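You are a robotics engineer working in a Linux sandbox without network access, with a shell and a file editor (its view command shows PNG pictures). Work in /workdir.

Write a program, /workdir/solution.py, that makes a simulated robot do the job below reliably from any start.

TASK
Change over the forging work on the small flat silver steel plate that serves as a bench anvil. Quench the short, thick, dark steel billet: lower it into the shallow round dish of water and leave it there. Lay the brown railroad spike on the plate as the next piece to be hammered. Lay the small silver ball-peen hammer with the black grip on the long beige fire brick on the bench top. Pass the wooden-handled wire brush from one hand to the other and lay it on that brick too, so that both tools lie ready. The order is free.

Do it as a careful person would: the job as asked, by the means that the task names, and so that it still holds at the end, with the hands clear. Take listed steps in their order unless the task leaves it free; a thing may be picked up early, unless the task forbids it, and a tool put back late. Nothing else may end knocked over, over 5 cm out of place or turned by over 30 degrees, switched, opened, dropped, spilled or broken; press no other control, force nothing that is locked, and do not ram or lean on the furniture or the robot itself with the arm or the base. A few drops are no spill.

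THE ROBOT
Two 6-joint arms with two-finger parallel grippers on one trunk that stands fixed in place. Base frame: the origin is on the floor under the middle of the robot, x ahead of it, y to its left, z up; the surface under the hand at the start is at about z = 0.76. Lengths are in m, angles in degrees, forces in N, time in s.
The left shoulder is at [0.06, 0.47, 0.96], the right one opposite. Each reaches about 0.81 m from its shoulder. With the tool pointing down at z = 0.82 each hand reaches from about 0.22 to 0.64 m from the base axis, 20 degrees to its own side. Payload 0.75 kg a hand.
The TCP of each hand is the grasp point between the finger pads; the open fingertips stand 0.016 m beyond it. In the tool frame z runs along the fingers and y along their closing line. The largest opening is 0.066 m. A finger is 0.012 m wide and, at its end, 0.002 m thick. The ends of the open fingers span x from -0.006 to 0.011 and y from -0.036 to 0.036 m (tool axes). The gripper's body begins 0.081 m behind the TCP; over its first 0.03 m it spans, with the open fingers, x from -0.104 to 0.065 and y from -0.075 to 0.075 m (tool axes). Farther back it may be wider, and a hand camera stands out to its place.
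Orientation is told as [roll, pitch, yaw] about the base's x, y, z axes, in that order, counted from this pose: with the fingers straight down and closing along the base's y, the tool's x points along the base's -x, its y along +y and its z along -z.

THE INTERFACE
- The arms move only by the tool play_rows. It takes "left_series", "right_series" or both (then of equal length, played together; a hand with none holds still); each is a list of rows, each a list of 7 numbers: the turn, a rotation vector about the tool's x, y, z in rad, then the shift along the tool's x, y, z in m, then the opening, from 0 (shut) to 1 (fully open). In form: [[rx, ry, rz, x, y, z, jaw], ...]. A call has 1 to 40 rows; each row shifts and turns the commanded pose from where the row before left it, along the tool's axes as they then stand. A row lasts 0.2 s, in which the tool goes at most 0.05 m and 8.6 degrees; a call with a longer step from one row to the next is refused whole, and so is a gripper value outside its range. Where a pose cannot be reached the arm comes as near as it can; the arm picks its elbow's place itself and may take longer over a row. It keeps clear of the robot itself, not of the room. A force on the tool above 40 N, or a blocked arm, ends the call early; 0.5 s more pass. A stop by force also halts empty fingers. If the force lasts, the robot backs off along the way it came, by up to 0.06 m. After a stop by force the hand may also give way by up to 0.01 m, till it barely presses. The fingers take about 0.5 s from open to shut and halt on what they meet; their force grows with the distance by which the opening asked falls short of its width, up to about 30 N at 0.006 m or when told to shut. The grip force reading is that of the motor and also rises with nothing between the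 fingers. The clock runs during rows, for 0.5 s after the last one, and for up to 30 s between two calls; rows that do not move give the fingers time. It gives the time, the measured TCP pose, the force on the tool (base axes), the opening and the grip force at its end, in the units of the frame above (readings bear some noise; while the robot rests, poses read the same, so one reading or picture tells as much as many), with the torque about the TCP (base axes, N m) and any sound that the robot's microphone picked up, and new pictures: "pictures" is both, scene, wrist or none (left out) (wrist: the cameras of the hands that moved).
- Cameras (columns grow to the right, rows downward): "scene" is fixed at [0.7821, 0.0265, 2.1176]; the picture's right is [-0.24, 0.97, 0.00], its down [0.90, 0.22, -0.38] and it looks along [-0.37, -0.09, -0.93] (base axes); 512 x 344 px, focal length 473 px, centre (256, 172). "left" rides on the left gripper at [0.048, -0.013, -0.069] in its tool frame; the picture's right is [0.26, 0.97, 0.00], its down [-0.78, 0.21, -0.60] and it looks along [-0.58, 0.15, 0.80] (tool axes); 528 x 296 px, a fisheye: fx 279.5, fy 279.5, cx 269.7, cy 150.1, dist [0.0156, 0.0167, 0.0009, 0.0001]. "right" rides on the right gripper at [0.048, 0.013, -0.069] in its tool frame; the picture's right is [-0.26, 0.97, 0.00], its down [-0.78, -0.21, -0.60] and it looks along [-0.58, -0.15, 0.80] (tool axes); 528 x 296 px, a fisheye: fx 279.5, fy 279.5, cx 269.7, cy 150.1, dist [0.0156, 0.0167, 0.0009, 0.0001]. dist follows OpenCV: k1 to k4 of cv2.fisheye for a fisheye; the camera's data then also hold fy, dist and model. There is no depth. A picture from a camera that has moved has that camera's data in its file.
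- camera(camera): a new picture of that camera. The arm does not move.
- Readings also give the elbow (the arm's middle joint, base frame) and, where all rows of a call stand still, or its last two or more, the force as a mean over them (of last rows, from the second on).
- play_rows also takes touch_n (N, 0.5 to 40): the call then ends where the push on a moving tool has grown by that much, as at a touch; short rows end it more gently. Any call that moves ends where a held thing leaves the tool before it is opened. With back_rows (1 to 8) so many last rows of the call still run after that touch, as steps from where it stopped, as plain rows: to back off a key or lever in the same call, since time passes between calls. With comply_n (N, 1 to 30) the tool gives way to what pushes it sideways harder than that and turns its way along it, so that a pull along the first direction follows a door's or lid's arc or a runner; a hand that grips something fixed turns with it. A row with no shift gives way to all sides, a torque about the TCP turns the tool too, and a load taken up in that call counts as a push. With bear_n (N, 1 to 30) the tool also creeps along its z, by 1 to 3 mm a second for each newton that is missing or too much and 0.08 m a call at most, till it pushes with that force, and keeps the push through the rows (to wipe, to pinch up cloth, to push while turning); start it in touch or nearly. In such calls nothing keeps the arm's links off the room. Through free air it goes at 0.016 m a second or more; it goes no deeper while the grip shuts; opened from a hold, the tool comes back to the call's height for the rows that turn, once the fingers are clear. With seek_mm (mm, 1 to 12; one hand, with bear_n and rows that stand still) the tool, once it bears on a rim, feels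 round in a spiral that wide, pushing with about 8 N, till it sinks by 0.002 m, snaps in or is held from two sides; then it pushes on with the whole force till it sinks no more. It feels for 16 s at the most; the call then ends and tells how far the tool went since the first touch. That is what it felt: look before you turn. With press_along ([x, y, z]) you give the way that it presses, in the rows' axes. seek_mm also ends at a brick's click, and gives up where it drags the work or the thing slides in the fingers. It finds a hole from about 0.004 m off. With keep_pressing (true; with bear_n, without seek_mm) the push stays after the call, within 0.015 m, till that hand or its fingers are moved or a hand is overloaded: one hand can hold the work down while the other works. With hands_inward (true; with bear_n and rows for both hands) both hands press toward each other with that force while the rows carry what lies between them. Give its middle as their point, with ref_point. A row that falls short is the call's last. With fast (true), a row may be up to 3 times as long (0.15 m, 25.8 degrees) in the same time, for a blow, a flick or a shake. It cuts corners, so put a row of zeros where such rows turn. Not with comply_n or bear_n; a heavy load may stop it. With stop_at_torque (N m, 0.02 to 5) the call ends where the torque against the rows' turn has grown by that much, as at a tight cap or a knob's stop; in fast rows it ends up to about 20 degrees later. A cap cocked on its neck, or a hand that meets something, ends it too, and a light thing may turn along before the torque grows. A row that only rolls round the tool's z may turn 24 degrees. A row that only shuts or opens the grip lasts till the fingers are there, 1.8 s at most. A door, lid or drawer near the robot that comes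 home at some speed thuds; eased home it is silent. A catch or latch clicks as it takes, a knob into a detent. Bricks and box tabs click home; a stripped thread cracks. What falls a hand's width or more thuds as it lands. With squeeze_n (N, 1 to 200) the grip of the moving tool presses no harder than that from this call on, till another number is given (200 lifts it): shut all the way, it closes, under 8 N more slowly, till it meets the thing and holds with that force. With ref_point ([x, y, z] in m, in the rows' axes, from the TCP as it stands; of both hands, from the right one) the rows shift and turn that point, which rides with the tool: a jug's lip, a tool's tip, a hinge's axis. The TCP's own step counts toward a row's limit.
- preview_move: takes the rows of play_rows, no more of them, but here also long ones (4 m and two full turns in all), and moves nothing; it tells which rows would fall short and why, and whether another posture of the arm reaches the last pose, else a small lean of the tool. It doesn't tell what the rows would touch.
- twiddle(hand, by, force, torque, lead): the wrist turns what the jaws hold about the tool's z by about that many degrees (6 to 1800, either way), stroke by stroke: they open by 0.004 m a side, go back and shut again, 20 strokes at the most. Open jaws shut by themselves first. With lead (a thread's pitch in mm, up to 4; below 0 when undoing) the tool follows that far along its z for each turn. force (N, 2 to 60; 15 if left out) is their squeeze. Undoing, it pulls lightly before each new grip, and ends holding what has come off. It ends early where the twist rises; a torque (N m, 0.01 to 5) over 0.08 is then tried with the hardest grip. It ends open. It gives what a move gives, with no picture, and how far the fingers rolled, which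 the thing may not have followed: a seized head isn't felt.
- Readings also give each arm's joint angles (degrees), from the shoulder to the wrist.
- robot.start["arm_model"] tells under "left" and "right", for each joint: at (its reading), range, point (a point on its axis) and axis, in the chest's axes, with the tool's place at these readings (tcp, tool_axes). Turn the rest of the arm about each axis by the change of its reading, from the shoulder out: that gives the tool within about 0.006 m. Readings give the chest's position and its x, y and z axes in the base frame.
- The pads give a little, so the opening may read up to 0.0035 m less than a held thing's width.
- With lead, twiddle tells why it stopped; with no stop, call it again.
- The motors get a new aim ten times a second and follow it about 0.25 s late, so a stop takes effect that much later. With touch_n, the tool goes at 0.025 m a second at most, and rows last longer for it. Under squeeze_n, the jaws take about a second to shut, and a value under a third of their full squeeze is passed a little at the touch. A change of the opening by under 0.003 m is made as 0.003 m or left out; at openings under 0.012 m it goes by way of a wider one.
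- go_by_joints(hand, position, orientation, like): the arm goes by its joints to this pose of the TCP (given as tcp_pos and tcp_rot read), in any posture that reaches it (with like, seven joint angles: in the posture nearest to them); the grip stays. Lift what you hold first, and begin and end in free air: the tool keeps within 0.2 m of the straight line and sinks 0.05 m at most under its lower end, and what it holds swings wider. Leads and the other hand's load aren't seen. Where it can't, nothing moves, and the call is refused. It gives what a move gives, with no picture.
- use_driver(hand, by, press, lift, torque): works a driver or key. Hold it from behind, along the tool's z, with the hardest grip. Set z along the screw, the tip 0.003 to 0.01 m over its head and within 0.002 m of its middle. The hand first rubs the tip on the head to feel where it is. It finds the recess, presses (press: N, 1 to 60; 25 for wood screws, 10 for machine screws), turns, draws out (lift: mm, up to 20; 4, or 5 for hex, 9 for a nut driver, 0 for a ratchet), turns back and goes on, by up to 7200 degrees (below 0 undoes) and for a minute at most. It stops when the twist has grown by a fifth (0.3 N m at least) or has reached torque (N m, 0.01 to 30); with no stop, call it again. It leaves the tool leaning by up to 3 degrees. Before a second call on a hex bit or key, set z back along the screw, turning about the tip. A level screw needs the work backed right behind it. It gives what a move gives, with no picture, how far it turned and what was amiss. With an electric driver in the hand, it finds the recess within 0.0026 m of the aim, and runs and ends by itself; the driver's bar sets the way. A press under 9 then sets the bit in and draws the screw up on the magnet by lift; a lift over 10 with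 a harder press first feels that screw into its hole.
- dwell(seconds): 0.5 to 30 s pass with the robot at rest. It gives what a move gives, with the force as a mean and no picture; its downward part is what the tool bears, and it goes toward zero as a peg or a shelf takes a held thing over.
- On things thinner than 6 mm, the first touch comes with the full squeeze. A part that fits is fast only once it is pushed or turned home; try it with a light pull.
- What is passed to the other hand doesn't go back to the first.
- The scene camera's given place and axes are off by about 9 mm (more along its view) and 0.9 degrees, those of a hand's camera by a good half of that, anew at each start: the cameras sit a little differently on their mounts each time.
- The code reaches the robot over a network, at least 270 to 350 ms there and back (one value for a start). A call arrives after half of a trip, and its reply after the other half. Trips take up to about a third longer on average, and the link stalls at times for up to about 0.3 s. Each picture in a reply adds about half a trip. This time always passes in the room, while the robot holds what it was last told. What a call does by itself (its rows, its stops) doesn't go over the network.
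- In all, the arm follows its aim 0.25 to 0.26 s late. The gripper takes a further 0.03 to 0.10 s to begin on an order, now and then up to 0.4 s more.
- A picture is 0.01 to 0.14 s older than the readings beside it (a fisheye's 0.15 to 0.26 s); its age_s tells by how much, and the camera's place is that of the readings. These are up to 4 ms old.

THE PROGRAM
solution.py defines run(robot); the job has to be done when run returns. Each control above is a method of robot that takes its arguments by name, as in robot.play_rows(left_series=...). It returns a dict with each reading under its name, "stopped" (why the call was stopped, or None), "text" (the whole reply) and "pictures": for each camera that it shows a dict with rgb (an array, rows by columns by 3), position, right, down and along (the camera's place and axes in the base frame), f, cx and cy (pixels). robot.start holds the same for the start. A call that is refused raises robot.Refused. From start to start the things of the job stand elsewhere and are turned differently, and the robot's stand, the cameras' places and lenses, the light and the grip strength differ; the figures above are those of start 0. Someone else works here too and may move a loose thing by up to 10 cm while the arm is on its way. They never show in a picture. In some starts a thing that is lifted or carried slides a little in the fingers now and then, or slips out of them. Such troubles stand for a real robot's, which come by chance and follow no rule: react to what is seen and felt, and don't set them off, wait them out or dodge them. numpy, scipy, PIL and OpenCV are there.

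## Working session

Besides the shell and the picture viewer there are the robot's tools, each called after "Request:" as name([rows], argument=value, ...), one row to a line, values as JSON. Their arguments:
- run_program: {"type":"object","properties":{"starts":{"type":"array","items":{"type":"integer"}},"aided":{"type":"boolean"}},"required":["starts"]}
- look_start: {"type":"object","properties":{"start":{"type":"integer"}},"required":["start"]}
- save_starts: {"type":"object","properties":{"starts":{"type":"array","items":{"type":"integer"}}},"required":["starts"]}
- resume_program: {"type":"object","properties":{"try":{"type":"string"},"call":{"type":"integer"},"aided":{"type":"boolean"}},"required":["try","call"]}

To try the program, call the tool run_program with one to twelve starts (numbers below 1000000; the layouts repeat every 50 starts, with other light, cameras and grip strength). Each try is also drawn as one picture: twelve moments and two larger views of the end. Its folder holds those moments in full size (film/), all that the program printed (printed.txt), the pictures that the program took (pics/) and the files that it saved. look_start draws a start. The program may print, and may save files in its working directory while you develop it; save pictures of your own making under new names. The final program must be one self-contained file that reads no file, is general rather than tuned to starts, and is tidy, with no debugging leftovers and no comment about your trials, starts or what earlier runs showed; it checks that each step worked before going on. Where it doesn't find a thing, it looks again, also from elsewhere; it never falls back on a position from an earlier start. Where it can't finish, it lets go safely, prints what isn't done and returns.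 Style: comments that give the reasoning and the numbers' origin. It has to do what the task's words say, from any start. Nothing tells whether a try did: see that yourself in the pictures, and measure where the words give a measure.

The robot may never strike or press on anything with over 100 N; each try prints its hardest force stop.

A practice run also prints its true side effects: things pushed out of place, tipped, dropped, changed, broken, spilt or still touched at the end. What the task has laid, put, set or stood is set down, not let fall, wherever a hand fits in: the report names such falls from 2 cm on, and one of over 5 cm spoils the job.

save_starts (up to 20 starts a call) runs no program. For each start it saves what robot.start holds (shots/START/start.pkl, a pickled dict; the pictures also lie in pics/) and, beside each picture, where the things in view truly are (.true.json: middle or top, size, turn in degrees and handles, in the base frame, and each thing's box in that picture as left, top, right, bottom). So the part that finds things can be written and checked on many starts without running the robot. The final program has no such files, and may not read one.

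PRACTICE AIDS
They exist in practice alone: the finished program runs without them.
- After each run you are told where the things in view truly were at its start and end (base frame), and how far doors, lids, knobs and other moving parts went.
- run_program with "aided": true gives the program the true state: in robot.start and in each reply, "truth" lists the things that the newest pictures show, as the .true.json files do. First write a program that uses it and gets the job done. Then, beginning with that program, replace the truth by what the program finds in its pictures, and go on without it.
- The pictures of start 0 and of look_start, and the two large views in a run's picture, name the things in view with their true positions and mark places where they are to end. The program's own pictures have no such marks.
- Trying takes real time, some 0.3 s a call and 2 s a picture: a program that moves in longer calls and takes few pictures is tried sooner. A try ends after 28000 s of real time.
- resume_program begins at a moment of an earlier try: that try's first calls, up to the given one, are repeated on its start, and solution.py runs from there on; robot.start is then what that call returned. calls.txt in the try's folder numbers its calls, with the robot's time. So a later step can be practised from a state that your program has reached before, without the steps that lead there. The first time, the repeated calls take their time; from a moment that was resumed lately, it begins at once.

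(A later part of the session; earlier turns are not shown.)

```bash
sed -n 421,830p /workdir/solution.py
```

```text
        view.clear = self.clear.copy()
        view.hide_balls(np.c_[points, np.full(len(points), 3 * MM)])
        return view

    def shows(self, points):
        return sample(self.clear, self.project(points, self.position, self.axes)) > 0.99

    def balance_colours(self):
        """Count colours from that of the bench, which fills most of the working area."""
        grid = np.stack(np.meshgrid(np.arange(0.25, 0.66, 0.01), np.arange(-0.45, 0.45, 0.01), BENCH_Z), -1)
        grid = grid.reshape(-1, 3)
        pixels = self.project(grid[self.shows(grid)], self.position, self.axes)
        self.colours -= np.median(sample(self.colours, pixels) if len(pixels) > 50 else self.colours[::9, 9], axis=0)

    def likeness(self, pixels, colour):
        """From 0 to 1: how much pixels look like a colour, or speckled. Lightness counts little, for the shadows."""
        misfit = (((sample(self.colours, pixels) - colour) / np.float32([0.4, 0.12, 0.06])) ** 2).sum(-1)
        return np.where(np.isnan(misfit), 1 - 1 / (1 + sample(self.specks, pixels) ** 4), 1 / (1 + misfit ** 2))


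def sweep(views, shape, frame, low, high, swing=np.pi):
    """The best place of a shape on the xy plane of a frame: between two corners, turned by `swing` at most.

    The pictures are redrawn as a map of the plane of each outline, where the outline has its true
    size wherever it lies; all places and turns are then tried. An edge counts as far as the colour
    4 mm inside it is right; round bristles, only the specks there count. Gives the share of the
    outline that was found, and the pose.
    """
    cell, bins = 2 * MM, 32
    pad = int(shape.radius / cell) + 2
    rows, cols = (round((b - a) / cell) + 1 for a, b in zip(low, high))
    x, y = np.meshgrid(*(a + cell * np.arange(-pad, n + pad) for a, n in zip(low, (rows, cols))), indexing="ij")
    directions = np.arange(bins) * 2 * np.pi / bins
    normals = np.stack([np.cos(directions), np.sin(directions)], -1).astype(np.float32)
    maps = []
    for o in shape.outlines:
        plane = to_base(frame, np.dstack([x, y, np.full_like(x, o.points[0, 2])]))
        total, seen_by = np.zeros((bins, *x.shape), np.float32), 0
        for view in views:
            pixels = view.project(plane, view.position, view.axes)
            slope = slopes(sample(cv2.GaussianBlur(view.channels[o.channel], (0, 0), 0.6), pixels), 0.8)
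            like = cv2.blur(view.likeness(pixels, o.colour), (2, 2))
            clear = cv2.erode(sample(view.clear, pixels), np.ones((3, 3)))
            for layer, normal in zip(total, normals):
                votes = edge_votes(slope, normal[::-1], o.sign)
                inside = np.roll(like, np.round(2 * normal).astype(int), (0, 1))
                layer += clear * (2 * inside - 1 if np.isnan(o.colour[0]) else np.minimum(votes, votes * inside))
            seen_by = seen_by + clear
        maps.append(total / np.maximum(seen_by, 1))
    best, pose, swing = -np.inf, None, min(swing, shape.period / 2)
    for yaw in np.arange(-swing, swing + 1e-6, 2.5 * DEG):
        total, rot = np.zeros((rows, cols), np.float32), turn(UP * yaw)[:2]
        for o, votes in zip(shape.outlines, maps):
            cells = np.round(o.points @ rot.T / cell).astype(int) + pad
            facing = np.round((np.arctan2(o.normals[:, 1], o.normals[:, 0]) + yaw) * bins / 2 / np.pi)
            for (i, j), k in zip(cells, facing.astype(int) % bins):
                total += votes[k, i:i + rows, j:j + cols]
        i, j = np.unravel_index(total.argmax(), total.shape)
        if total[i, j] > best:
            best, pose = total[i, j], pose_at(low[0] + i * cell, low[1] + j * cell, 0, yaw)
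    return best / len(shape.points), compose(frame, pose)


class EdgeFit:
    """Fits a model's edges to a picture.

    `edges(ys)` gives the pixels and outward normals of the model's edge points for a stack of
    parameter vectors; the parameters have mean 0 and the covariance `prior` before the fit.
    """

    def __init__(self, view, edges, channel, sign, prior):
        self.view, self.edges, self.channel, self.sign, self.prior = view, edges, channel, sign, prior
        self.y = np.zeros(len(prior))
        self.information = np.zeros_like(prior)

    def slopes(self, blur):
        return [slopes(image, blur) for image in self.view.channels]

    def read(self, fields, pixels):
        return np.where((self.channel == LIGHT)[:, None], sample(fields[LIGHT], pixels), sample(fields[WARM], pixels))

    def search(self):
        """Random search over the prior, from a blurred picture to a sharp one."""
        random = np.random.default_rng(0)
        root = np.linalg.cholesky(self.prior)

        def draw(count):
            return random.normal(size=(count, len(root))) @ root.T

        reach = np.median(np.linalg.norm(self.edges(draw(40))[0] - self.edges(self.y[None])[0], axis=-1))
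        ys = draw(int(np.clip(100 * reach, 300, 3000))) * 1.2
        for blur in (4, 3, 2.2, 1.6, 1.2, 1):
            if blur > max(reach / 2, 1.2):
                continue
            fields, score = self.slopes(blur), []
            for part in np.array_split(ys, len(ys) // 300 + 1):
                pixels, normals = self.edges(part)
                votes = edge_votes(self.read(fields, pixels), normals, self.sign)
                score.append(((votes - 0.1) * sample(self.view.clear, pixels)).sum(1))
            # Among equally good fits the one nearer the prior's middle wins.
            score = np.concatenate(score) - 0.3 * (np.linalg.solve(root, ys.T) ** 2).sum(0)
            best = ys[np.argsort(-score)[:20]]
            ys = np.vstack([best, np.repeat(best, 20, axis=0) + draw(400) * min(0.5, 1.3 * blur / reach)])
        self.y = best[0]

    def refine(self, use=True):
        """Gauss-Newton on the distances to the nearest edges; notes which points found one."""
        fields, steps = self.slopes(0.8), np.sqrt(np.diag(self.prior)) * 0.01
        prior_information = np.linalg.inv(self.prior)
        for window in (3.5, 3, 2.5, 2, 2):
            pixels, normals = self.edges(np.vstack([self.y, self.y + np.diag(steps)]))
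            jacobian = ((pixels[1:] - pixels[0]) * normals[0]).sum(-1).T / steps
            offsets = np.arange(-window, window + 0.1, 0.25)
            line = pixels[0] + offsets[:, None, None] * normals[0]
            slope = self.read(fields, line)
            rise = -(slope * normals[0]).sum(-1)
            strength = np.where(self.sign, rise, np.abs(rise))
            peak = np.zeros(strength.shape, bool)
            peak[1:-1] = (strength[1:-1] > strength[:-2]) & (strength[1:-1] >= strength[2:])
            votes = np.maximum(edge_votes(slope, normals[0], self.sign), 0) * peak
            nearest = (votes / (1 + (offsets[:, None] / window) ** 2)).argmax(0)
            miss = offsets[nearest]
            self.visible = sample(self.view.clear, line).min(0) > 0.99
            self.votes = votes[nearest, np.arange(len(miss))] * self.visible / (1 + (miss / 1.5) ** 4)
            # Neighbouring points err alike, so each counts as if it were good to 1.2 px only.
            weight = self.votes * use / 1.2 ** 2
            self.information = jacobian.T @ (jacobian * weight[:, None])
            self.y = self.y + np.linalg.solve(self.information + prior_information,
                                              jacobian.T @ (weight * miss) - prior_information @ self.y)


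# Corners of the open finger on the tool's +y side as the hand camera sees it (tool axes, mm):
# far end of the outer edge, the two corners of the tip, far end of the inner edge.
FINGER = np.array([(18.3, 54.5, -30), (8.8, 34.5, 16), (-1, 33, 16), (-18.4, 38, -30)]) * MM
# A hand camera is off by "a good half" of 9 mm and 0.9 degrees; twice that shift lets the search reach 30 mm.
MOUNT_SPREAD = np.array([0.4 * DEG] * 3 + [8 * MM, 8 * MM, 10 * MM])


def finger_edges():
    shares = (np.linspace(0.15, 0.97, 24), np.linspace(0.2, 0.8, 8), np.linspace(0.03, 1.2, 24))
    points = np.vstack([a + np.outer(t, b - a) for a, b, t in zip(FINGER, FINGER[1:], shares)])
    tangents = np.vstack([[(b - a) / np.linalg.norm(b - a)] * len(t) for a, b, t in zip(FINGER, FINGER[1:], shares)])
    return np.vstack([points, points * [1, -1, 1]]), np.vstack([tangents, tangents * [-1, 1, -1]])


class Map:
    """Where the things are, and how far the arms and cameras are from what they report.

    The arms' readings are off by several degrees, which offsets at the six joints explain well.
    One Kalman filter holds those offsets, the cameras' mounts and the things' poses,
    so every picture of known things also sharpens the hand-eye calibration.
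    """

    def __init__(self, start):
        self.chains = {hand: Chain(start, hand) for hand in HANDS}
        self.slots, spreads = {}, []
        blocks = {"scene": [0.8 * DEG] * 3 + [10 * MM, 10 * MM, 16 * MM]}
        for hand in HANDS:
            blocks[hand, "joints"] = np.array([1.5, 1.2, 1.2, 3, 3, 3.5]) * DEG
            blocks[hand, "shift"] = [8 * MM] * 3
            blocks[hand, "mount"] = MOUNT_SPREAD
        blocks.update({name: [1.0] * 6 for name in SHAPES})
        for key, spread in blocks.items():
            self.slots[key] = slice(len(spreads), len(spreads) + len(spread))
            spreads += list(spread)
        self.x, self.cov = np.zeros(len(spreads)), np.diag(np.square(spreads))
        self.shapes = {}   # how each thing lies, for those whose place is known
        self.mounts = {}   # nominal pose of each hand camera in its tool frame
        for hand in HANDS:
            view, (tcp, tool) = View(start["pictures"][hand]), read_pose(start, hand)
            self.mounts[hand] = (view.position - tcp) @ tool, tool.T @ view.axes
            # The joint offsets turn the tool by degrees but move its TCP by millimetres only.
            q = self.chains[hand].read(start)
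            slope = self.jacobian(lambda x: self.tool_pose(hand, q, x)[0])
            self.absorb(slope, np.eye(3) * (3 * MM) ** 2, np.zeros(3), np.zeros((3, 3)))
        self.first_cov = self.cov.copy()

    def __getitem__(self, key):
        return self.x[self.slots[key]].copy()

    def jacobian(self, function):
        middle = function(self.x)
        return np.array([(function(self.x + step) - middle) / 1e-5 for step in np.eye(len(self.x)) * 1e-5]).T

    def absorb(self, slope, noise, y, after):
        """Take in that y = slope (x - self.x) + noise came out as y, with the covariance `after`."""
        before = slope @ self.cov @ slope.T + noise
        gain = np.linalg.solve(before, slope @ self.cov).T
        self.x = self.x + gain @ y
        self.cov = self.cov - gain @ (before - after) @ gain.T
        self.cov = (self.cov + self.cov.T) / 2

    def doubt(self, hand):
        """Be as unsure of an arm and its camera as at the start."""
        own = slice(self.slots[hand, "joints"].start, self.slots[hand, "mount"].stop)
        self.cov[own, own] += self.first_cov[own, own]

    def tool_pose(self, hand, q, x=None):
        """True TCP and tool axes at the joint readings q."""
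        x = self.x if x is None else x
        tcp, tool, _, _ = self.chains[hand].forward(q + x[self.slots[hand, "joints"]])
        return tcp + x[self.slots[hand, "shift"]], tool

    def mount(self, hand, error):
        position, axes = self.mounts[hand]
        return position + error[..., 3:], turn(error[..., :3]) @ axes

    def camera_pose(self, view, x):
        if view.name == "scene":
            error = x[self.slots["scene"]]
            return view.told[0] + error[3:], turn(error[:3]) @ view.told[1]
        tcp, tool = self.tool_pose(view.name, self.chains[view.name].read(view.reply), x)
        position, axes = self.mount(view.name, x[self.slots[view.name, "mount"]])
        return tcp + tool @ position, tool @ axes

    def fit_mount(self, reply, hand):
        """Find the camera's place on its hand from the dark, fully open fingers in its picture."""
        view, (points, tangents) = View(reply["pictures"][hand]), finger_edges()
        view.channels[LIGHT] *= -1
        slot = self.slots[hand, "mount"]
        fit = EdgeFit(view, lambda ys: view.project_edges(points, tangents, *self.mount(hand, self.x[slot] + ys)),
                      np.full(len(points), LIGHT), np.ones(len(points)), self.cov[slot, slot].copy())
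        fit.search()
        fit.refine()
        if fit.votes.sum() > 0.5 * fit.visible.sum():
            after = np.linalg.inv(fit.information / 2 + np.linalg.inv(fit.prior))
            self.absorb(np.eye(len(self.x))[slot], 0, fit.y, after)

    def hand_pose(self, reply, hand):
        tcp, tool = self.tool_pose(hand, self.chains[hand].read(reply))
        return pose_of(tcp, tool * TOOL)

    def arm_balls(self, reply, hand):
        return np.vstack([hand_balls(self.hand_pose(reply, hand), reply[hand + "_grip_width"]),
                          self.chains[hand].link_balls(self.chains[hand].read(reply))])

    def view(self, reply, name):
        """A picture of a reply, with its camera's calibrated pose and the robot masked out."""
        view = View(reply["pictures"][name])
        view.name, view.reply, view.told = name, reply, (view.position, view.axes)
        view.position, view.axes = self.camera_pose(view, self.x)
        for hand in HANDS:
            if hand == name:
                self.hide_fingers(view, reply[hand + "_grip_width"])
            else:
                view.hide_balls(self.arm_balls(reply, hand))
        return view

    def hide_fingers(self, view, width):
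        outer, tip, heel, inner = FINGER - [0, (FULL_OPEN - width) / 2, 0]
        # Once the jaws leave their stop, the fingers' bosses rise over the outer edge, up to the tips' level.
        outer = tip + 1.5 * (outer - tip) if width > 0.06 else tip + [0, 0.3, 0]
        corners = np.array([outer, tip, heel, heel + 1.8 * (inner - heel), (-0.03, 0.2, -0.09), (0.03, 0.2, -0.06)])
        rim = np.vstack([np.linspace(a, b, 12) for a, b in zip(corners, np.roll(corners, -1, axis=0))])
        for side in (1, -1):
            view.hide_polygon(view.project(rim * [1, side, 1], *self.mount(view.name, self[view.name, "mount"])))

    def put(self, name, shape, pose, spread, view=None):
        """Start a thing's estimate afresh; found in `view`, it shares that camera's error too."""
        slot = self.slots[name]
        self.x[slot], self.shapes[name] = pose, shape
        link = np.eye(len(self.x))
        link[slot] = 0
        if view is not None:
            middle = to_base(pose, UP * shape.top)
            ray = (middle - view.position) @ view.axes

            def foot(x):
                position, axes = self.camera_pose(view, x)
                down = axes @ ray
                hit = position + down * (middle[2] - position[2]) / down[2]
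                return pose_at(*hit[:2], yaw=turn_between(view.axes, axes)[2])

            link[slot] = self.jacobian(foot)
        self.cov = link @ self.cov @ link.T
        self.loosen(name, spread)

    def loosen(self, name, spread):
        """Add doubt about a thing's pose; each row of `spread` is one way in which it may be off."""
        self.cov[self.slots[name], self.slots[name]] += spread.T @ spread

    def fit(self, view, names):
        """Fit the named things and the camera to a picture together; nothing is kept yet."""
        shapes, poses = [self.shapes[name] for name in names], np.array([self[name] for name in names])
        owner, channel, sign, *colour = np.vstack([[(i, o.channel, o.sign, *o.colour)] * len(o.points)
                                                   for i, shape in enumerate(shapes) for o in shape.outlines]).T

        def edges(ys, inset=0):
            points, tangents = [], []
            for shape, pose in zip(shapes, np.swapaxes(poses + ys[:, 6:].reshape(len(ys), -1, 6), 0, 1)):
                axes = np.swapaxes(axes_of(pose), 1, 2)
                points.append((shape.points - inset * shape.normals) @ axes + pose[:, None, :3])
                tangents.append(np.cross(UP, shape.normals) @ axes)
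            return view.project_edges(np.hstack(points), np.hstack(tangents),
                                      view.position + ys[:, 3:6], turn(ys[:, :3]) @ view.axes)

        def seen(x):
            position, axes = self.camera_pose(view, x)
            return np.concatenate([turn_between(view.axes, axes), position, *(x[self.slots[n]] for n in names)])

        # What the filter's model leaves out: sag and play in the arm, and the outlines' own errors.
        slack = [0.01 * DEG] * 3 + [0.1 * MM] * 3 if view.name == "scene" else [0.25 * DEG] * 3 + [1.2 * MM] * 3
        slack += [0.8 * MM, 0.8 * MM, 0.5 * MM, 0.4 * DEG, 0.2 * DEG, 0.2 * DEG] * len(names)
        slope, noise = self.jacobian(seen), np.diag(np.square(slack))
        fit = EdgeFit(view, edges, channel, sign, slope @ self.cov @ slope.T + noise)
        fit.search()
        fit.refine()
        votes = fit.votes * view.likeness(edges(fit.y[None], 4 * MM)[0][0], np.transpose(colour))
        fit.slope, fit.noise, fit.owner = slope, noise, np.array(names)[owner.astype(int)]
        fit.support = {n: votes[fit.owner == n].sum() / max(fit.visible[fit.owner == n].sum(), 10) for n in names}
        return fit

    def keep(self, fit, names):
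        """Update the filter from a fit, with the edges of the named things only."""
        fit.refine(np.isin(fit.owner, names))
        self.absorb(fit.slope, fit.noise, fit.y, np.linalg.inv(fit.information + np.linalg.inv(fit.prior)))
        fit.view.position, fit.view.axes = self.camera_pose(fit.view, self.x)


# ---------------------------------------------------------------------- arms

# Step lengths per row of 0.2 s: an empty hand, a loaded one, close to things, and about to touch.
BRISK, STEADY, GENTLE, CREEP = 0.035, 0.022, 0.012, 0.006
JAW_ROOM = 9 * MM  # between each open pad and the thing; the hand gets within 3 mm of its aim
# At 0.55 N per mm, a lead within these limits lets a blocked hand press with 25 N at most.
LEAD_LIMITS = (-0.03, -0.03, -0.018, -0.1, -0.1, -0.1), (0.03, 0.03, 0.06, 0.1, 0.1, 0.1)


class Arm:
    """One arm, told where to go in true poses.

    The soft joints come to rest up to 10 mm short, and 25 mm more under the billet. So the command
    is kept ahead of the wanted reading by a `lead`, which `settle` learns from what is missing.
    """

    def __init__(self, cell, hand):
        self.cell, self.hand, self.chain = cell, hand, cell.map.chains[hand]
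        self.command, self.lead = read_pose(cell.reply, hand), np.zeros(6)
        self.goal, self.opening = self.pose(), FULL_OPEN
        self.load = None
        self.engaged = False  # whether the fingers are down among the things
        # Behind the bench and turned inward, the hand leaves the scene camera a clear view.
        side = np.sign(self.chain.shoulder[1])
        self.rest_pose = pose_at(0.09, 0.22 * side, 1.02, -80 * DEG * side)

    def pose(self):
        return self.cell.map.hand_pose(self.cell.reply, self.hand)

    def width(self):
        return self.cell.reply[self.hand + "_grip_width"]

    def load_pose(self, pose=None):
        """Pose of the thing in the hand, with the hand where it is or at `pose`."""
        return compose(self.pose() if pose is None else pose, relative(self.load.grip, pose_at()))

    def solve(self, pose):
        return self.chain.inverse(pose[:3] - self.cell.map[self.hand, "shift"], axes_of(pose) * TOOL)

    def rows_along(self, poses, step):
        """Rows through the poses, within the limits of 0.05 m and 8.6 degrees, and the last command.

        A change of the lead is spread over rows too: as a jump it would read as a force.
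        """
        rows, (tcp, tool) = [], self.command
        for pose in poses:
            q = self.solve(pose)
            if q is None:
                raise Trouble(f"the {self.hand} hand's way is out of reach")
            aim, axes = self.chain.forward(q - self.cell.map[self.hand, "joints"])[:2]
            shift = aim + self.lead[:3] - tcp
            spin = tool.T @ turn_between(tool, turn(self.lead[3:]) @ axes)
            count = int(max(np.linalg.norm(shift) / (1.4 * step), np.linalg.norm(spin) / (8.5 * DEG))) + 1
            for _ in range(count):
                rows.append([*(spin / count).tolist(), *(shift @ tool / count).tolist(), self.opening / FULL_OPEN])
                tool = tool @ turn(spin / count)
            tcp = tcp + shift
        return rows, (tcp, tool)

    def play(self, rows):
        """Play rows; gives why they were stopped, or None. Notices a load that has left the hand."""
        fell_short = False
        for first in range(0, len(rows), 40):
            reply = self.cell.reply = self.cell.robot.play_rows(**{self.hand + "_series": rows[first:first + 40]})
            fell_short |= "out of reach" in reply["text"]
            if reply["stopped"]:
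                break
        tcp, tool = read_pose(reply, self.hand)
        if reply["stopped"]:
            self.command, self.goal = (tcp, tool), self.pose()
        elif fell_short:  # the robot has cut the command back to what it could reach
            self.command = tcp + self.lead[:3], turn(self.lead[3:]) @ tool
        if self.load and self.width() < 0.4 * self.load.shape.width:
            name = self.load.name
            self.cell.lose(name, self.load_pose())
            self.load, self.lead = None, np.zeros(6)
            raise Trouble(f"the {name} has slipped out of the {self.hand} hand")
        return reply["stopped"]

    def wait_rows(self, count):
        return [[0.0] * 6 + [self.opening / FULL_OPEN]] * count

    def move(self, target, step=BRISK):
        """Go to a pose. Far out, friction can read as 40 N and stop the arm; it then goes on from there.

        A creeping hand, or empty fingers down among the things, have met something and don't press on.
        """
        for _ in range(1 if step == CREEP or (self.engaged and not self.load) else 4):
            rows, self.command = self.rows_along(self.chain.path(self.goal, target, step), step)
            self.goal = target.copy()
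            stopped = self.play(rows + self.wait_rows(2))
```

```bash
sed -n 831,1230p /workdir/solution.py
```

```text
            if not stopped:
                return
            if "force" not in stopped:
                break
        raise Trouble(f"the {self.hand} hand is held up")

    def settle(self, tolerance):
        """Correct the lead, three times at most, till the hand is within the tolerance of its goal."""
        for _ in range(3):
            pose = self.pose()
            miss = np.r_[(self.goal - pose)[:3], turn_between(axes_of(pose), axes_of(self.goal))]
            if np.linalg.norm(miss * [1, 1, 1, 0.1, 0.1, 0.1]) < tolerance:
                return
            self.lead = np.clip(self.lead + miss, *LEAD_LIMITS)
            self.move(self.goal, GENTLE)

    def land(self, height):
        """Lower the load till it rests, which should be at this TCP height; gives how much higher it was.

        The joints' friction reads like a touch of 15 N, so the force tells only where the arm is stiff.
        Elsewhere the load rests when the hand stops following; each further step presses with 4 N more.
        """
        stalls, slack = 0, 20 * MM  # the first step also has to take up the friction's slack
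        while self.goal[2] > height - 64 * MM and self.pose()[2] > height - 25 * MM:
            before = self.pose()[2]
            self.move(self.goal - pose_at(z=8 * MM + slack), CREEP)
            pressing = self.cell.reply[self.hand + "_wrist_force"][2] > 22
            stalls = stalls + 1 if pressing or (before - self.pose()[2] < 3 * MM and not slack) else 0
            slack = 0
            if stalls > (self.pose()[2] > height + 10 * MM):  # an early stall has to hold twice
                break
        self.lead = np.zeros(6)
        self.move(self.pose(), GENTLE)  # stop pressing, or the fingers would sink as they open
        return self.pose()[2] - height

    def set_jaws(self, opening):
        self.opening = float(min(opening, FULL_OPEN))
        if self.play(self.wait_rows(3)):  # a stop halts the fingers on their way
            self.play(self.wait_rows(3))

    def withdraw(self):
        """Open just enough, and draw the fingers straight up."""
        self.load = None
        self.set_jaws(max(self.opening, self.width() + 2 * JAW_ROOM))
        self.move(self.goal + pose_at(z=0.06), GENTLE)
        self.engaged = False


# What a hand holds; `grip` is the hand's pose as seen from the thing.
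Load = namedtuple("Load", "name shape grip")


# ------------------------------------------------------------------- looking

WORK_AREA = np.array([(0.2, -0.56), (0.74, 0.52)])  # the part of the bench that the arms reach
SHIFT = 0.12                                        # someone may move a thing by 0.1 m
# Doubt about a thing just found, lying level or leaning on another.
LEVEL = np.diag([3 * MM, 3 * MM, 0.3 * MM, 2 * DEG, 0.1 * DEG, 0.1 * DEG])
LEANING = np.diag([5 * MM, 5 * MM, 4 * MM, 2 * DEG, 3 * DEG, 3 * DEG])
# Share of the visible outline that has to be found: midway between what each thing gets in clear
# view (0.4 to 0.85) and what its likeliest double gets (0.1 to 0.3).
CONVINCING = {"brick": 0.36, "dish": 0.36, "plate": 0.42, "billet": 0.36, "spike": 0.27, "hammer": 0.28, "brush": 0.35}


def is_level(pose):
    """Whether a thing lies flat on the bench or on one of the holders."""
    return abs(pose[4]) < 1.5 * DEG and min(abs(pose[2] - BENCH_Z - floor) for floor in FLOORS.values()) < 3 * MM


def square(reach):
    return np.array([(-reach, -reach), (reach, reach)])


class Cell:
    """The robot's latest reply, its arms, and what its cameras tell about the things."""

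    def __init__(self, robot):
        self.robot, self.reply, self.map = robot, robot.start, Map(robot.start)
        self.arms = [Arm(self, hand) for hand in HANDS]
        self.expected = set()  # things that should lie at or near where the map last had them
        self.fallen = set()    # things that may no longer lie in their usual way
        # At the start the dark fingers may be seen against the robot's dark stand, so the next picture counts too.
        self.mounts_to_fit = set(HANDS)
        for hand in HANDS:
            self.map.fit_mount(self.reply, hand)

    def other(self, arm):
        return self.arms[arm is self.arms[0]]

    def picture(self, camera):
        self.reply = {**self.reply, **self.robot.camera(camera=camera)}
        if camera in self.mounts_to_fit:
            self.mounts_to_fit.remove(camera)
            self.map.fit_mount(self.reply, camera)
        return self.map.view(self.reply, camera)

    def views(self, *cameras):
        """New pictures, with the robot and what it holds masked out."""
        views = [self.picture(camera) for camera in cameras]
        for view in views:
            for arm in self.arms:
                if arm.load:
                    view.hide_balls(arm.load.shape.body(arm.load_pose()))
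            view.balance_colours()
        return views

    def things(self):
        """Shape and pose of each thing that is known, on the bench or in a hand."""
        held = {arm.load.name: (arm.load.shape, arm.load_pose()) for arm in self.arms if arm.load}
        return {**held, **{name: (shape, self.map[name]) for name, shape in self.map.shapes.items()}}

    def note(self, name, shape, pose, view=None):
        self.map.put(name, shape, pose, LEVEL if is_level(pose) else LEANING, view)
        self.expected.add(name)

    def forget(self, name):
        self.map.shapes.pop(name, None)

    def lose(self, name, pose):
        """A thing has slipped out of a hand at this pose; it will be sought round there."""
        self.note(name, SHAPES[name][0], pose)
        self.forget(name)
        self.fallen.add(name)

    def has_stayed(self, name, pose):
        return np.linalg.norm((self.map[name] - pose)[:2]) < 10 * MM

    def depth_in(self, holder, points):
        """How far the outermost of the points is inside the holder's outline."""
        if holder not in self.map.shapes:
            return -np.inf
        return -self.map.shapes[holder].outside(self.map[holder], np.atleast_2d(points)).max()

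    def beneath(self, shape, pose):
        """What a thing at this pose would be resting on."""
        return next((holder for holder in FLOORS if self.depth_in(holder, shape.centre(pose)) > 0), "bench")

    def resting(self, name, shape, pose):
        """A thing's pose once it has sunk onto what is under it.

        It balances on the two supports, one on each side of its centre of mass, that hold that centre highest.
        """
        along = np.arange(shape.points[:, 0].min(), shape.points[:, 0].max(), 3 * MM)
        axis = to_base(pose, np.outer(along, (1, 0, 0)))
        under = [below.surface(self.map[other], axis) for other, below in self.map.shapes.items() if other != name]
        heights = np.max([0 * along, *under], axis=0) - np.interp(along, *shape.belly)
        tail, head = along < shape.balance, along > shape.balance
        rises = (heights[head] - heights[tail, None]) / (along[head] - along[tail, None])
        middles = heights[tail, None] + rises * (shape.balance - along[tail, None])
        rise = np.clip(rises.flat[middles.argmax()], -0.7, 0.7)
        return pose_at(*pose[:2], BENCH_Z + middles.max() - rise * shape.balance, pose[3], np.arcsin(rise))

    @staticmethod
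    def share_shown(views, shape, pose):
        points = to_base(pose, shape.points)
        return np.any([view.shows(points) for view in views], axis=0).mean()

    def convincing(self, name, views, found, shape, pose):
        """A mistake hardly falls just where the thing is expected, so there a thing in shadow passes too."""
        expected = name in self.expected and np.linalg.norm((pose - self.map[name])[:2]) < 15 * MM
        share = self.share_shown(views, shape, pose)
        return found > CONVINCING[name] * (0.55 * max(share, 0.35) if expected else max(share, 0.6))

    def only(self, name, views):
        """The views without the other things' edges, since an edge belongs to one thing only."""
        for other, shape in self.map.shapes.items():
            if other != name:
                views = [view.without(to_base(self.map[other], shape.points)) for view in views]
        return views

    def match(self, name, views, shape, floor, area):
        """Sweep an area at one height; a match that wouldn't rest there is sought again as it would lie."""
        found, pose = sweep(views, shape, pose_at(z=BENCH_Z + floor), *area)
        for _ in range(4):
            rest = self.resting(name, shape, pose) if name in GOALS else pose
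            if abs(rest[2] - pose[2]) < 3 * MM and abs(rest[4] - pose[4]) < 2 * DEG:
                return found, rest
            found, pose = sweep(views, shape, rest, *square(0.04))
        return 0, pose

    def search(self, name, views, area):
        """Look for a thing in an area, in all the ways that it may lie, on the bench or on another thing."""
        views, options = self.only(name, views), []
        shapes = SHAPES[name] if name in self.fallen else SHAPES[name][:1]
        for holder, shape in product(FLOORS if name in GOALS else ["bench"], shapes):
            low, high = area
            if holder != "bench":
                if holder not in self.map.shapes:
                    continue
                near = self.map[holder][:2] + square(self.map.shapes[holder].radius + shape.balance)
                low, high = np.maximum(low, near[0]), np.minimum(high, near[1])
            if (high > low).all():
                found, pose = self.match(name, views, shape, FLOORS[holder], (low, high))
                if self.convincing(name, views, found, shape, pose):
                    options.append((found * len(shape.points), shape, pose))
        if options:
            self.note(name, *max(options, key=lambda option: option[0])[1:], views[0])
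        return bool(options)

    def still_there(self, name, views):
        """Whether a thing shows at its known place, and nowhere round it clearly better."""
        shape, known, views = self.map.shapes[name], self.map[name], self.only(name, views)
        found, pose = sweep(views, shape, known, *square(10 * MM), 5 * DEG)
        self.map.loosen(name, np.diag(0.7 * wrap(pose - known)))
        rival = sweep(views, shape, known, *square(SHIFT), 20 * DEG)[0]
        return found > 0.88 * rival and self.convincing(name, views, found, shape, pose)

    def refine(self, views):
        """Sharpen the map and the calibration with all the known things that the pictures show."""
        for view in views:
            names = [name for name, shape in self.map.shapes.items()
                     if self.share_shown([view], shape, self.map[name]) > 0.2]
            if names:
                fit = self.map.fit(view, names)
                self.map.keep(fit, [name for name in names if fit.support[name] > 0.33])

    def take_stock(self, views):
        """Check the places of all things that the pictures show, and look for those that are missing."""
        for name, shape in list(self.map.shapes.items()):
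            if self.share_shown(views, shape, self.map[name]) > 0.4:
                if not is_level(self.map[name]) or not self.still_there(name, views):
                    self.forget(name)
        # Lowest first: a thing that was last known in the air has fallen on top of the others.
        for name in sorted(SHAPES, key=lambda name: self.map[name][2]):
            if name not in self.things():
                self.search(name, views, self.map[name][:2] + square(SHIFT) if name in self.expected else WORK_AREA)
        self.refine(views)


# ------------------------------------------------------------------ planning
#
# Each choice (grip, place, viewpoint) is the cheapest of a list. A cost of 1 is about one mild drawback.

STAND_X, STAND_Z = 0.175, 0.84  # front top edge of the slab that the arms stand on, measured in pictures
CARRY_ROOM = 22 * MM  # under whatever moves over the bench; a moving arm strays by 10 mm
# The grips (x in mm, facing and lean in degrees) for passing the brush. Leaning apart, two hands fit
# within 50 mm of its centre of mass. From 60 mm on it pivots in a weak grip, and so it does on its taper.
PASS_GRIPS = ((15, 0, 35), (15, 180, -26), (15, 180, -12), (85, 180, 46), (85, 180, 30), (85, 0, -26), (85, 0, -14))

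# How an arm takes a thing, with `room` beside each open pad, and where the thing is to go.
Way = namedtuple("Way", "cost arm grip room place")
NO_WAY = Way(60, None, None, None, None)


def cost_of(option):
    return option[0]


def over(value, limit, unit):
    return (max(value - limit, 0) / unit) ** 2


def apart(balls, others):
    return (np.linalg.norm(balls[:, None, :3] - others[:, :3], axis=-1) - balls[:, 3:] - others[:, 3]).min()


def grip_pose(shape, x, facing, lean, rise=0):
    """The hand's pose as seen from a thing. The fingertips' corners are 16 mm past the TCP, 11 mm beside it."""
    height = shape.tips + (rise + 16 * np.cos(lean * DEG) + 11 * abs(np.sin(lean * DEG))) * MM
    return pose_at(x * MM, 0, height, facing * DEG, lean * DEG)


class Planner:
    def __init__(self, cell):
        self.cell, self.map = cell, cell.map

    def obstacles(self, balls, skip=()):
        """For the robot's stand and each known thing: how far the balls' centres are beside it and above it."""
        yield "stand", balls[:, 0] - STAND_X, balls[:, 2] - STAND_Z
        for name, (shape, pose) in self.cell.things().items():
            if name not in skip and np.linalg.norm(balls[:, :2] - pose[:2], axis=1).min() < shape.radius + 0.07:
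                yield name, shape.outside(pose, balls[:, :3]), to_local(pose, balls[:, :3])[:, 2] - shape.top

    def gap(self, balls, skip):
        """Least distance from the balls to the obstacles."""
        gaps = [np.where(balls[:, 3] > 12 * MM, balls[:, 2] - BENCH_Z, np.inf)]  # only fingers belong near the bench
        for name, beside, above in self.obstacles(balls, skip):
            if name == "dish":  # hollow: its wall slopes in by 15 mm on the way down
                beside = np.maximum(beside, -beside - 5 * MM + 0.4 * np.minimum(above, 0))
            within = np.minimum(np.maximum(beside, above), 0)
            gaps.append(np.hypot(np.maximum(beside, 0), np.maximum(above, 0)) + within)
        return (np.array(gaps) - balls[:, 3]).min()

    def crowding(self, balls, skip):
        gap = self.gap(balls, skip)
        return np.inf if gap < -2 * MM else over(-gap, -10 * MM, 5 * MM)

    @staticmethod
    def strain(arm, pose, load=0):
        """Cost of the arm's posture with a load in kg.

        With the elbow bent under 55 degrees, friction can read as 40 N; a straight wrist can't turn every
        way; and from a moment of 12 N m on, the shoulder's motor no longer lifts the arm.
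        """
        q = arm.solve(pose)
        if q is None or min(*(q - arm.chain.low), *(arm.chain.high - q)) < 10 * DEG or q[2] < 33 * DEG:
            return np.inf
        elbow, _, wrist, roll = np.abs(q[2:]) / DEG
        return (over(-elbow, -64, 11) + over(elbow, 145, 12) + over(-wrist, -20, 5) + over(roll, 110, 35)
                + over(arm.chain.moment(q, load), 10.9, 0.2))

    def hand_cost(self, arm, pose, opening, skip=()):
        cost = self.strain(arm, pose)
        if cost < np.inf:
            balls = hand_balls(pose, opening)
            between = apart(balls, self.map.arm_balls(self.cell.reply, self.cell.other(arm).hand))
            # Tall cans stand on the bench beyond the left shoulder.
            sideways = np.where(balls[:, 0] > 0.2, balls[:, 1] + balls[:, 3], 0).max()
            cost += self.crowding(balls, skip) + over(-between, -15 * MM, 8 * MM) + over(sideways, 0.49, 0.04)
        return cost

    def work_cost(self, arm, load, pose, effort, room=JAW_ROOM):
        """Cost of holding a load at a pose and just above it; `effort` is the share of its weight that counts."""
        hand, holder = compose(pose, load.grip), self.cell.beneath(load.shape, pose)
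        cost = self.strain(arm, hand + pose_at(z=0.06), effort * load.shape.mass)
        skip = [load.name] if holder == "dish" else [load.name, holder]
        return cost if cost == np.inf else cost + self.hand_cost(arm, hand, load.shape.width + 2 * room, skip)

    def safe_height(self, arm, target):
        """TCP height at which the hand and its load clear everything on their way to a pose."""
        height, skip, room = 0, [], CARRY_ROOM
        if arm.load:  # held off its centre of mass, it may droop
            skip, room = [arm.load.name], room + abs(arm.load.grip[0] - arm.load.shape.balance) / 4
        for pose in [arm.goal, *arm.chain.path(arm.goal, target, 0.02)]:
            balls = hand_balls(pose, arm.width())
            if arm.load:
                balls = np.vstack([balls, arm.load.shape.footprint(arm.load_pose(pose))])
            lowest = (balls[:, 2] - balls[:, 3]).min() - BENCH_Z
            for _, beside, above in self.obstacles(balls, skip):
                lowest = np.min(above - balls[:, 3], where=beside - balls[:, 3] < 20 * MM, initial=lowest)
            height = max(height, pose[2] - lowest + room)
        return height

    def viewpoint(self, arm, point, yaw, distance):
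        """A hand pose, facing about `yaw`, whose camera sees a point through the gap between the fingers."""
        sight = self.map.mounts[arm.hand][0] * TOOL + distance * np.array([np.sin(28 * DEG), 0, -np.cos(28 * DEG)])
        options = []
        for swing, lean in product((0, 20, -20, 45, -45, 80, -80), (0, -12, 12, 24, 36)):
            pose = pose_at(yaw=yaw + swing * DEG, pitch=lean * DEG)
            pose[:3] = point - to_base(pose, sight)
            options.append((self.hand_cost(arm, pose, FULL_OPEN) + (swing / 25) ** 2 + (lean / 25) ** 2, pose))
        cost, pose = min(options, key=cost_of)
        return pose if cost < 15 else None

    def stand_off(self, arm, point):
        """A pose over the bench at which the arm leaves the scene camera a view round a point."""
        camera, options = np.array(self.cell.robot.start["pictures"]["scene"]["position"]), []
        for x, y in product(np.arange(0.32, 0.55, 0.055), np.arange(-0.4, 0.41, 0.08)):
            pose = np.r_[x, y, arm.goal[2:]]
            pose[3] += arm.chain.bearing(pose) - arm.chain.bearing(arm.goal)
            cost = self.strain(arm, pose, arm.load.shape.mass) + np.linalg.norm((pose - arm.goal)[:2]) / 0.1
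            if cost < np.inf:
                balls = np.vstack([hand_balls(pose, arm.width()), arm.chain.link_balls(arm.solve(pose))])
                rays = balls[:, :3] - camera
                hidden = camera + rays * (point[2] - camera[2]) / rays[:, 2:]
                clear = (np.linalg.norm(hidden - point, axis=1) - balls[:, 3]).min()
                options.append((cost + over(-clear, -0.18, 0.03), pose))
        return min(options, key=cost_of, default=(0, arm.goal))[1]

    @staticmethod
    def grips(shape):
        """(cost, grip) across a thing, cheapest first; best is a deep grip at its centre of mass.

        Where a neighbour leaves the fingers no room, they may go along the thing till it twists the
        pads with 0.05 N m, or up till 7 mm of it are left between them.
        """
        shifts = [shift for shift in (0, -7, 7, -14, 14, -22, 22, 35, 48) if 9.81 * shape.mass * abs(shift) * MM < 0.05]
        rises = [rise for rise in (0, 6, 12) if shape.top - shape.tips - rise * MM > 7 * MM]
        return sorted(((min((shift / 6) ** 2, 8 + abs(shift) / 6) + 1.5 * rise + ((lean - 8) / 30) ** 2,
                        grip_pose(shape, shape.balance / MM + shift, facing, lean, rise))
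                       for shift, rise, facing, lean in product(shifts, rises, (0, 180), (-10, 0, 10, 20, 28, 35))),
                      key=cost_of)

    def goal_places(self, name, shape):
        """(cost, pose) for a thing on its goal. A slight tilt brings a far place within reach."""
        holder = GOALS[name]
        if holder == "dish":
            local = [((pitch / 8) ** 2, pose_at(yaw=yaw * DEG, pitch=pitch * DEG))
                     for yaw, pitch in product(range(0, 360, 15), (0, -10, 10))]
        else:
            # Lengthwise, with the middle between the thing's centre and its centre of mass over the
            # holder's. The hammer keeps to one side with its face outward, which leaves the brush a lane.
            lanes = {"spike": [(0, 0), (3, 10), (3, -10)],
                     "hammer": [(0, 23 * np.sign(shape.points[:, 1].mean())), (9, 0)],
                     "brush": [(0.5, 31), (0.5, -31), (0, 22), (0, -22), (0, 0), (3, 37), (3, -37)]}[name]
            local = []
            for (cost, lane), ends, skew, roll in product(lanes, (0, 180), (0, -7, 7, -14, 14), (0, -6, 6, -12, 12)):
                pose = pose_at(y=lane * MM * np.cos(ends * DEG), yaw=(ends + skew) * DEG, roll=roll * DEG)
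                pose = compose(pose, pose_at(x=-0.55 * shape.balance))
                local.append((cost + (skew / 7) ** 2 + (roll / 6) ** 2, pose))
        places = []
        for cost, pose in local:
            pose = compose(self.map[holder] * [1, 1, 0, 1, 0, 0], pose)
            pose[2] += BENCH_Z + FLOORS[holder] - shape.footprint(pose)[:, 2].min()
            places.append((cost + self.crowding(shape.footprint(pose), (name, holder)), pose))
        return places

    def free_places(self, name, shape, near, arm):
        """(cost, pose) on the bare bench in front of the tools at its back: near a point, in an arm's easy reach."""
        places = []
```

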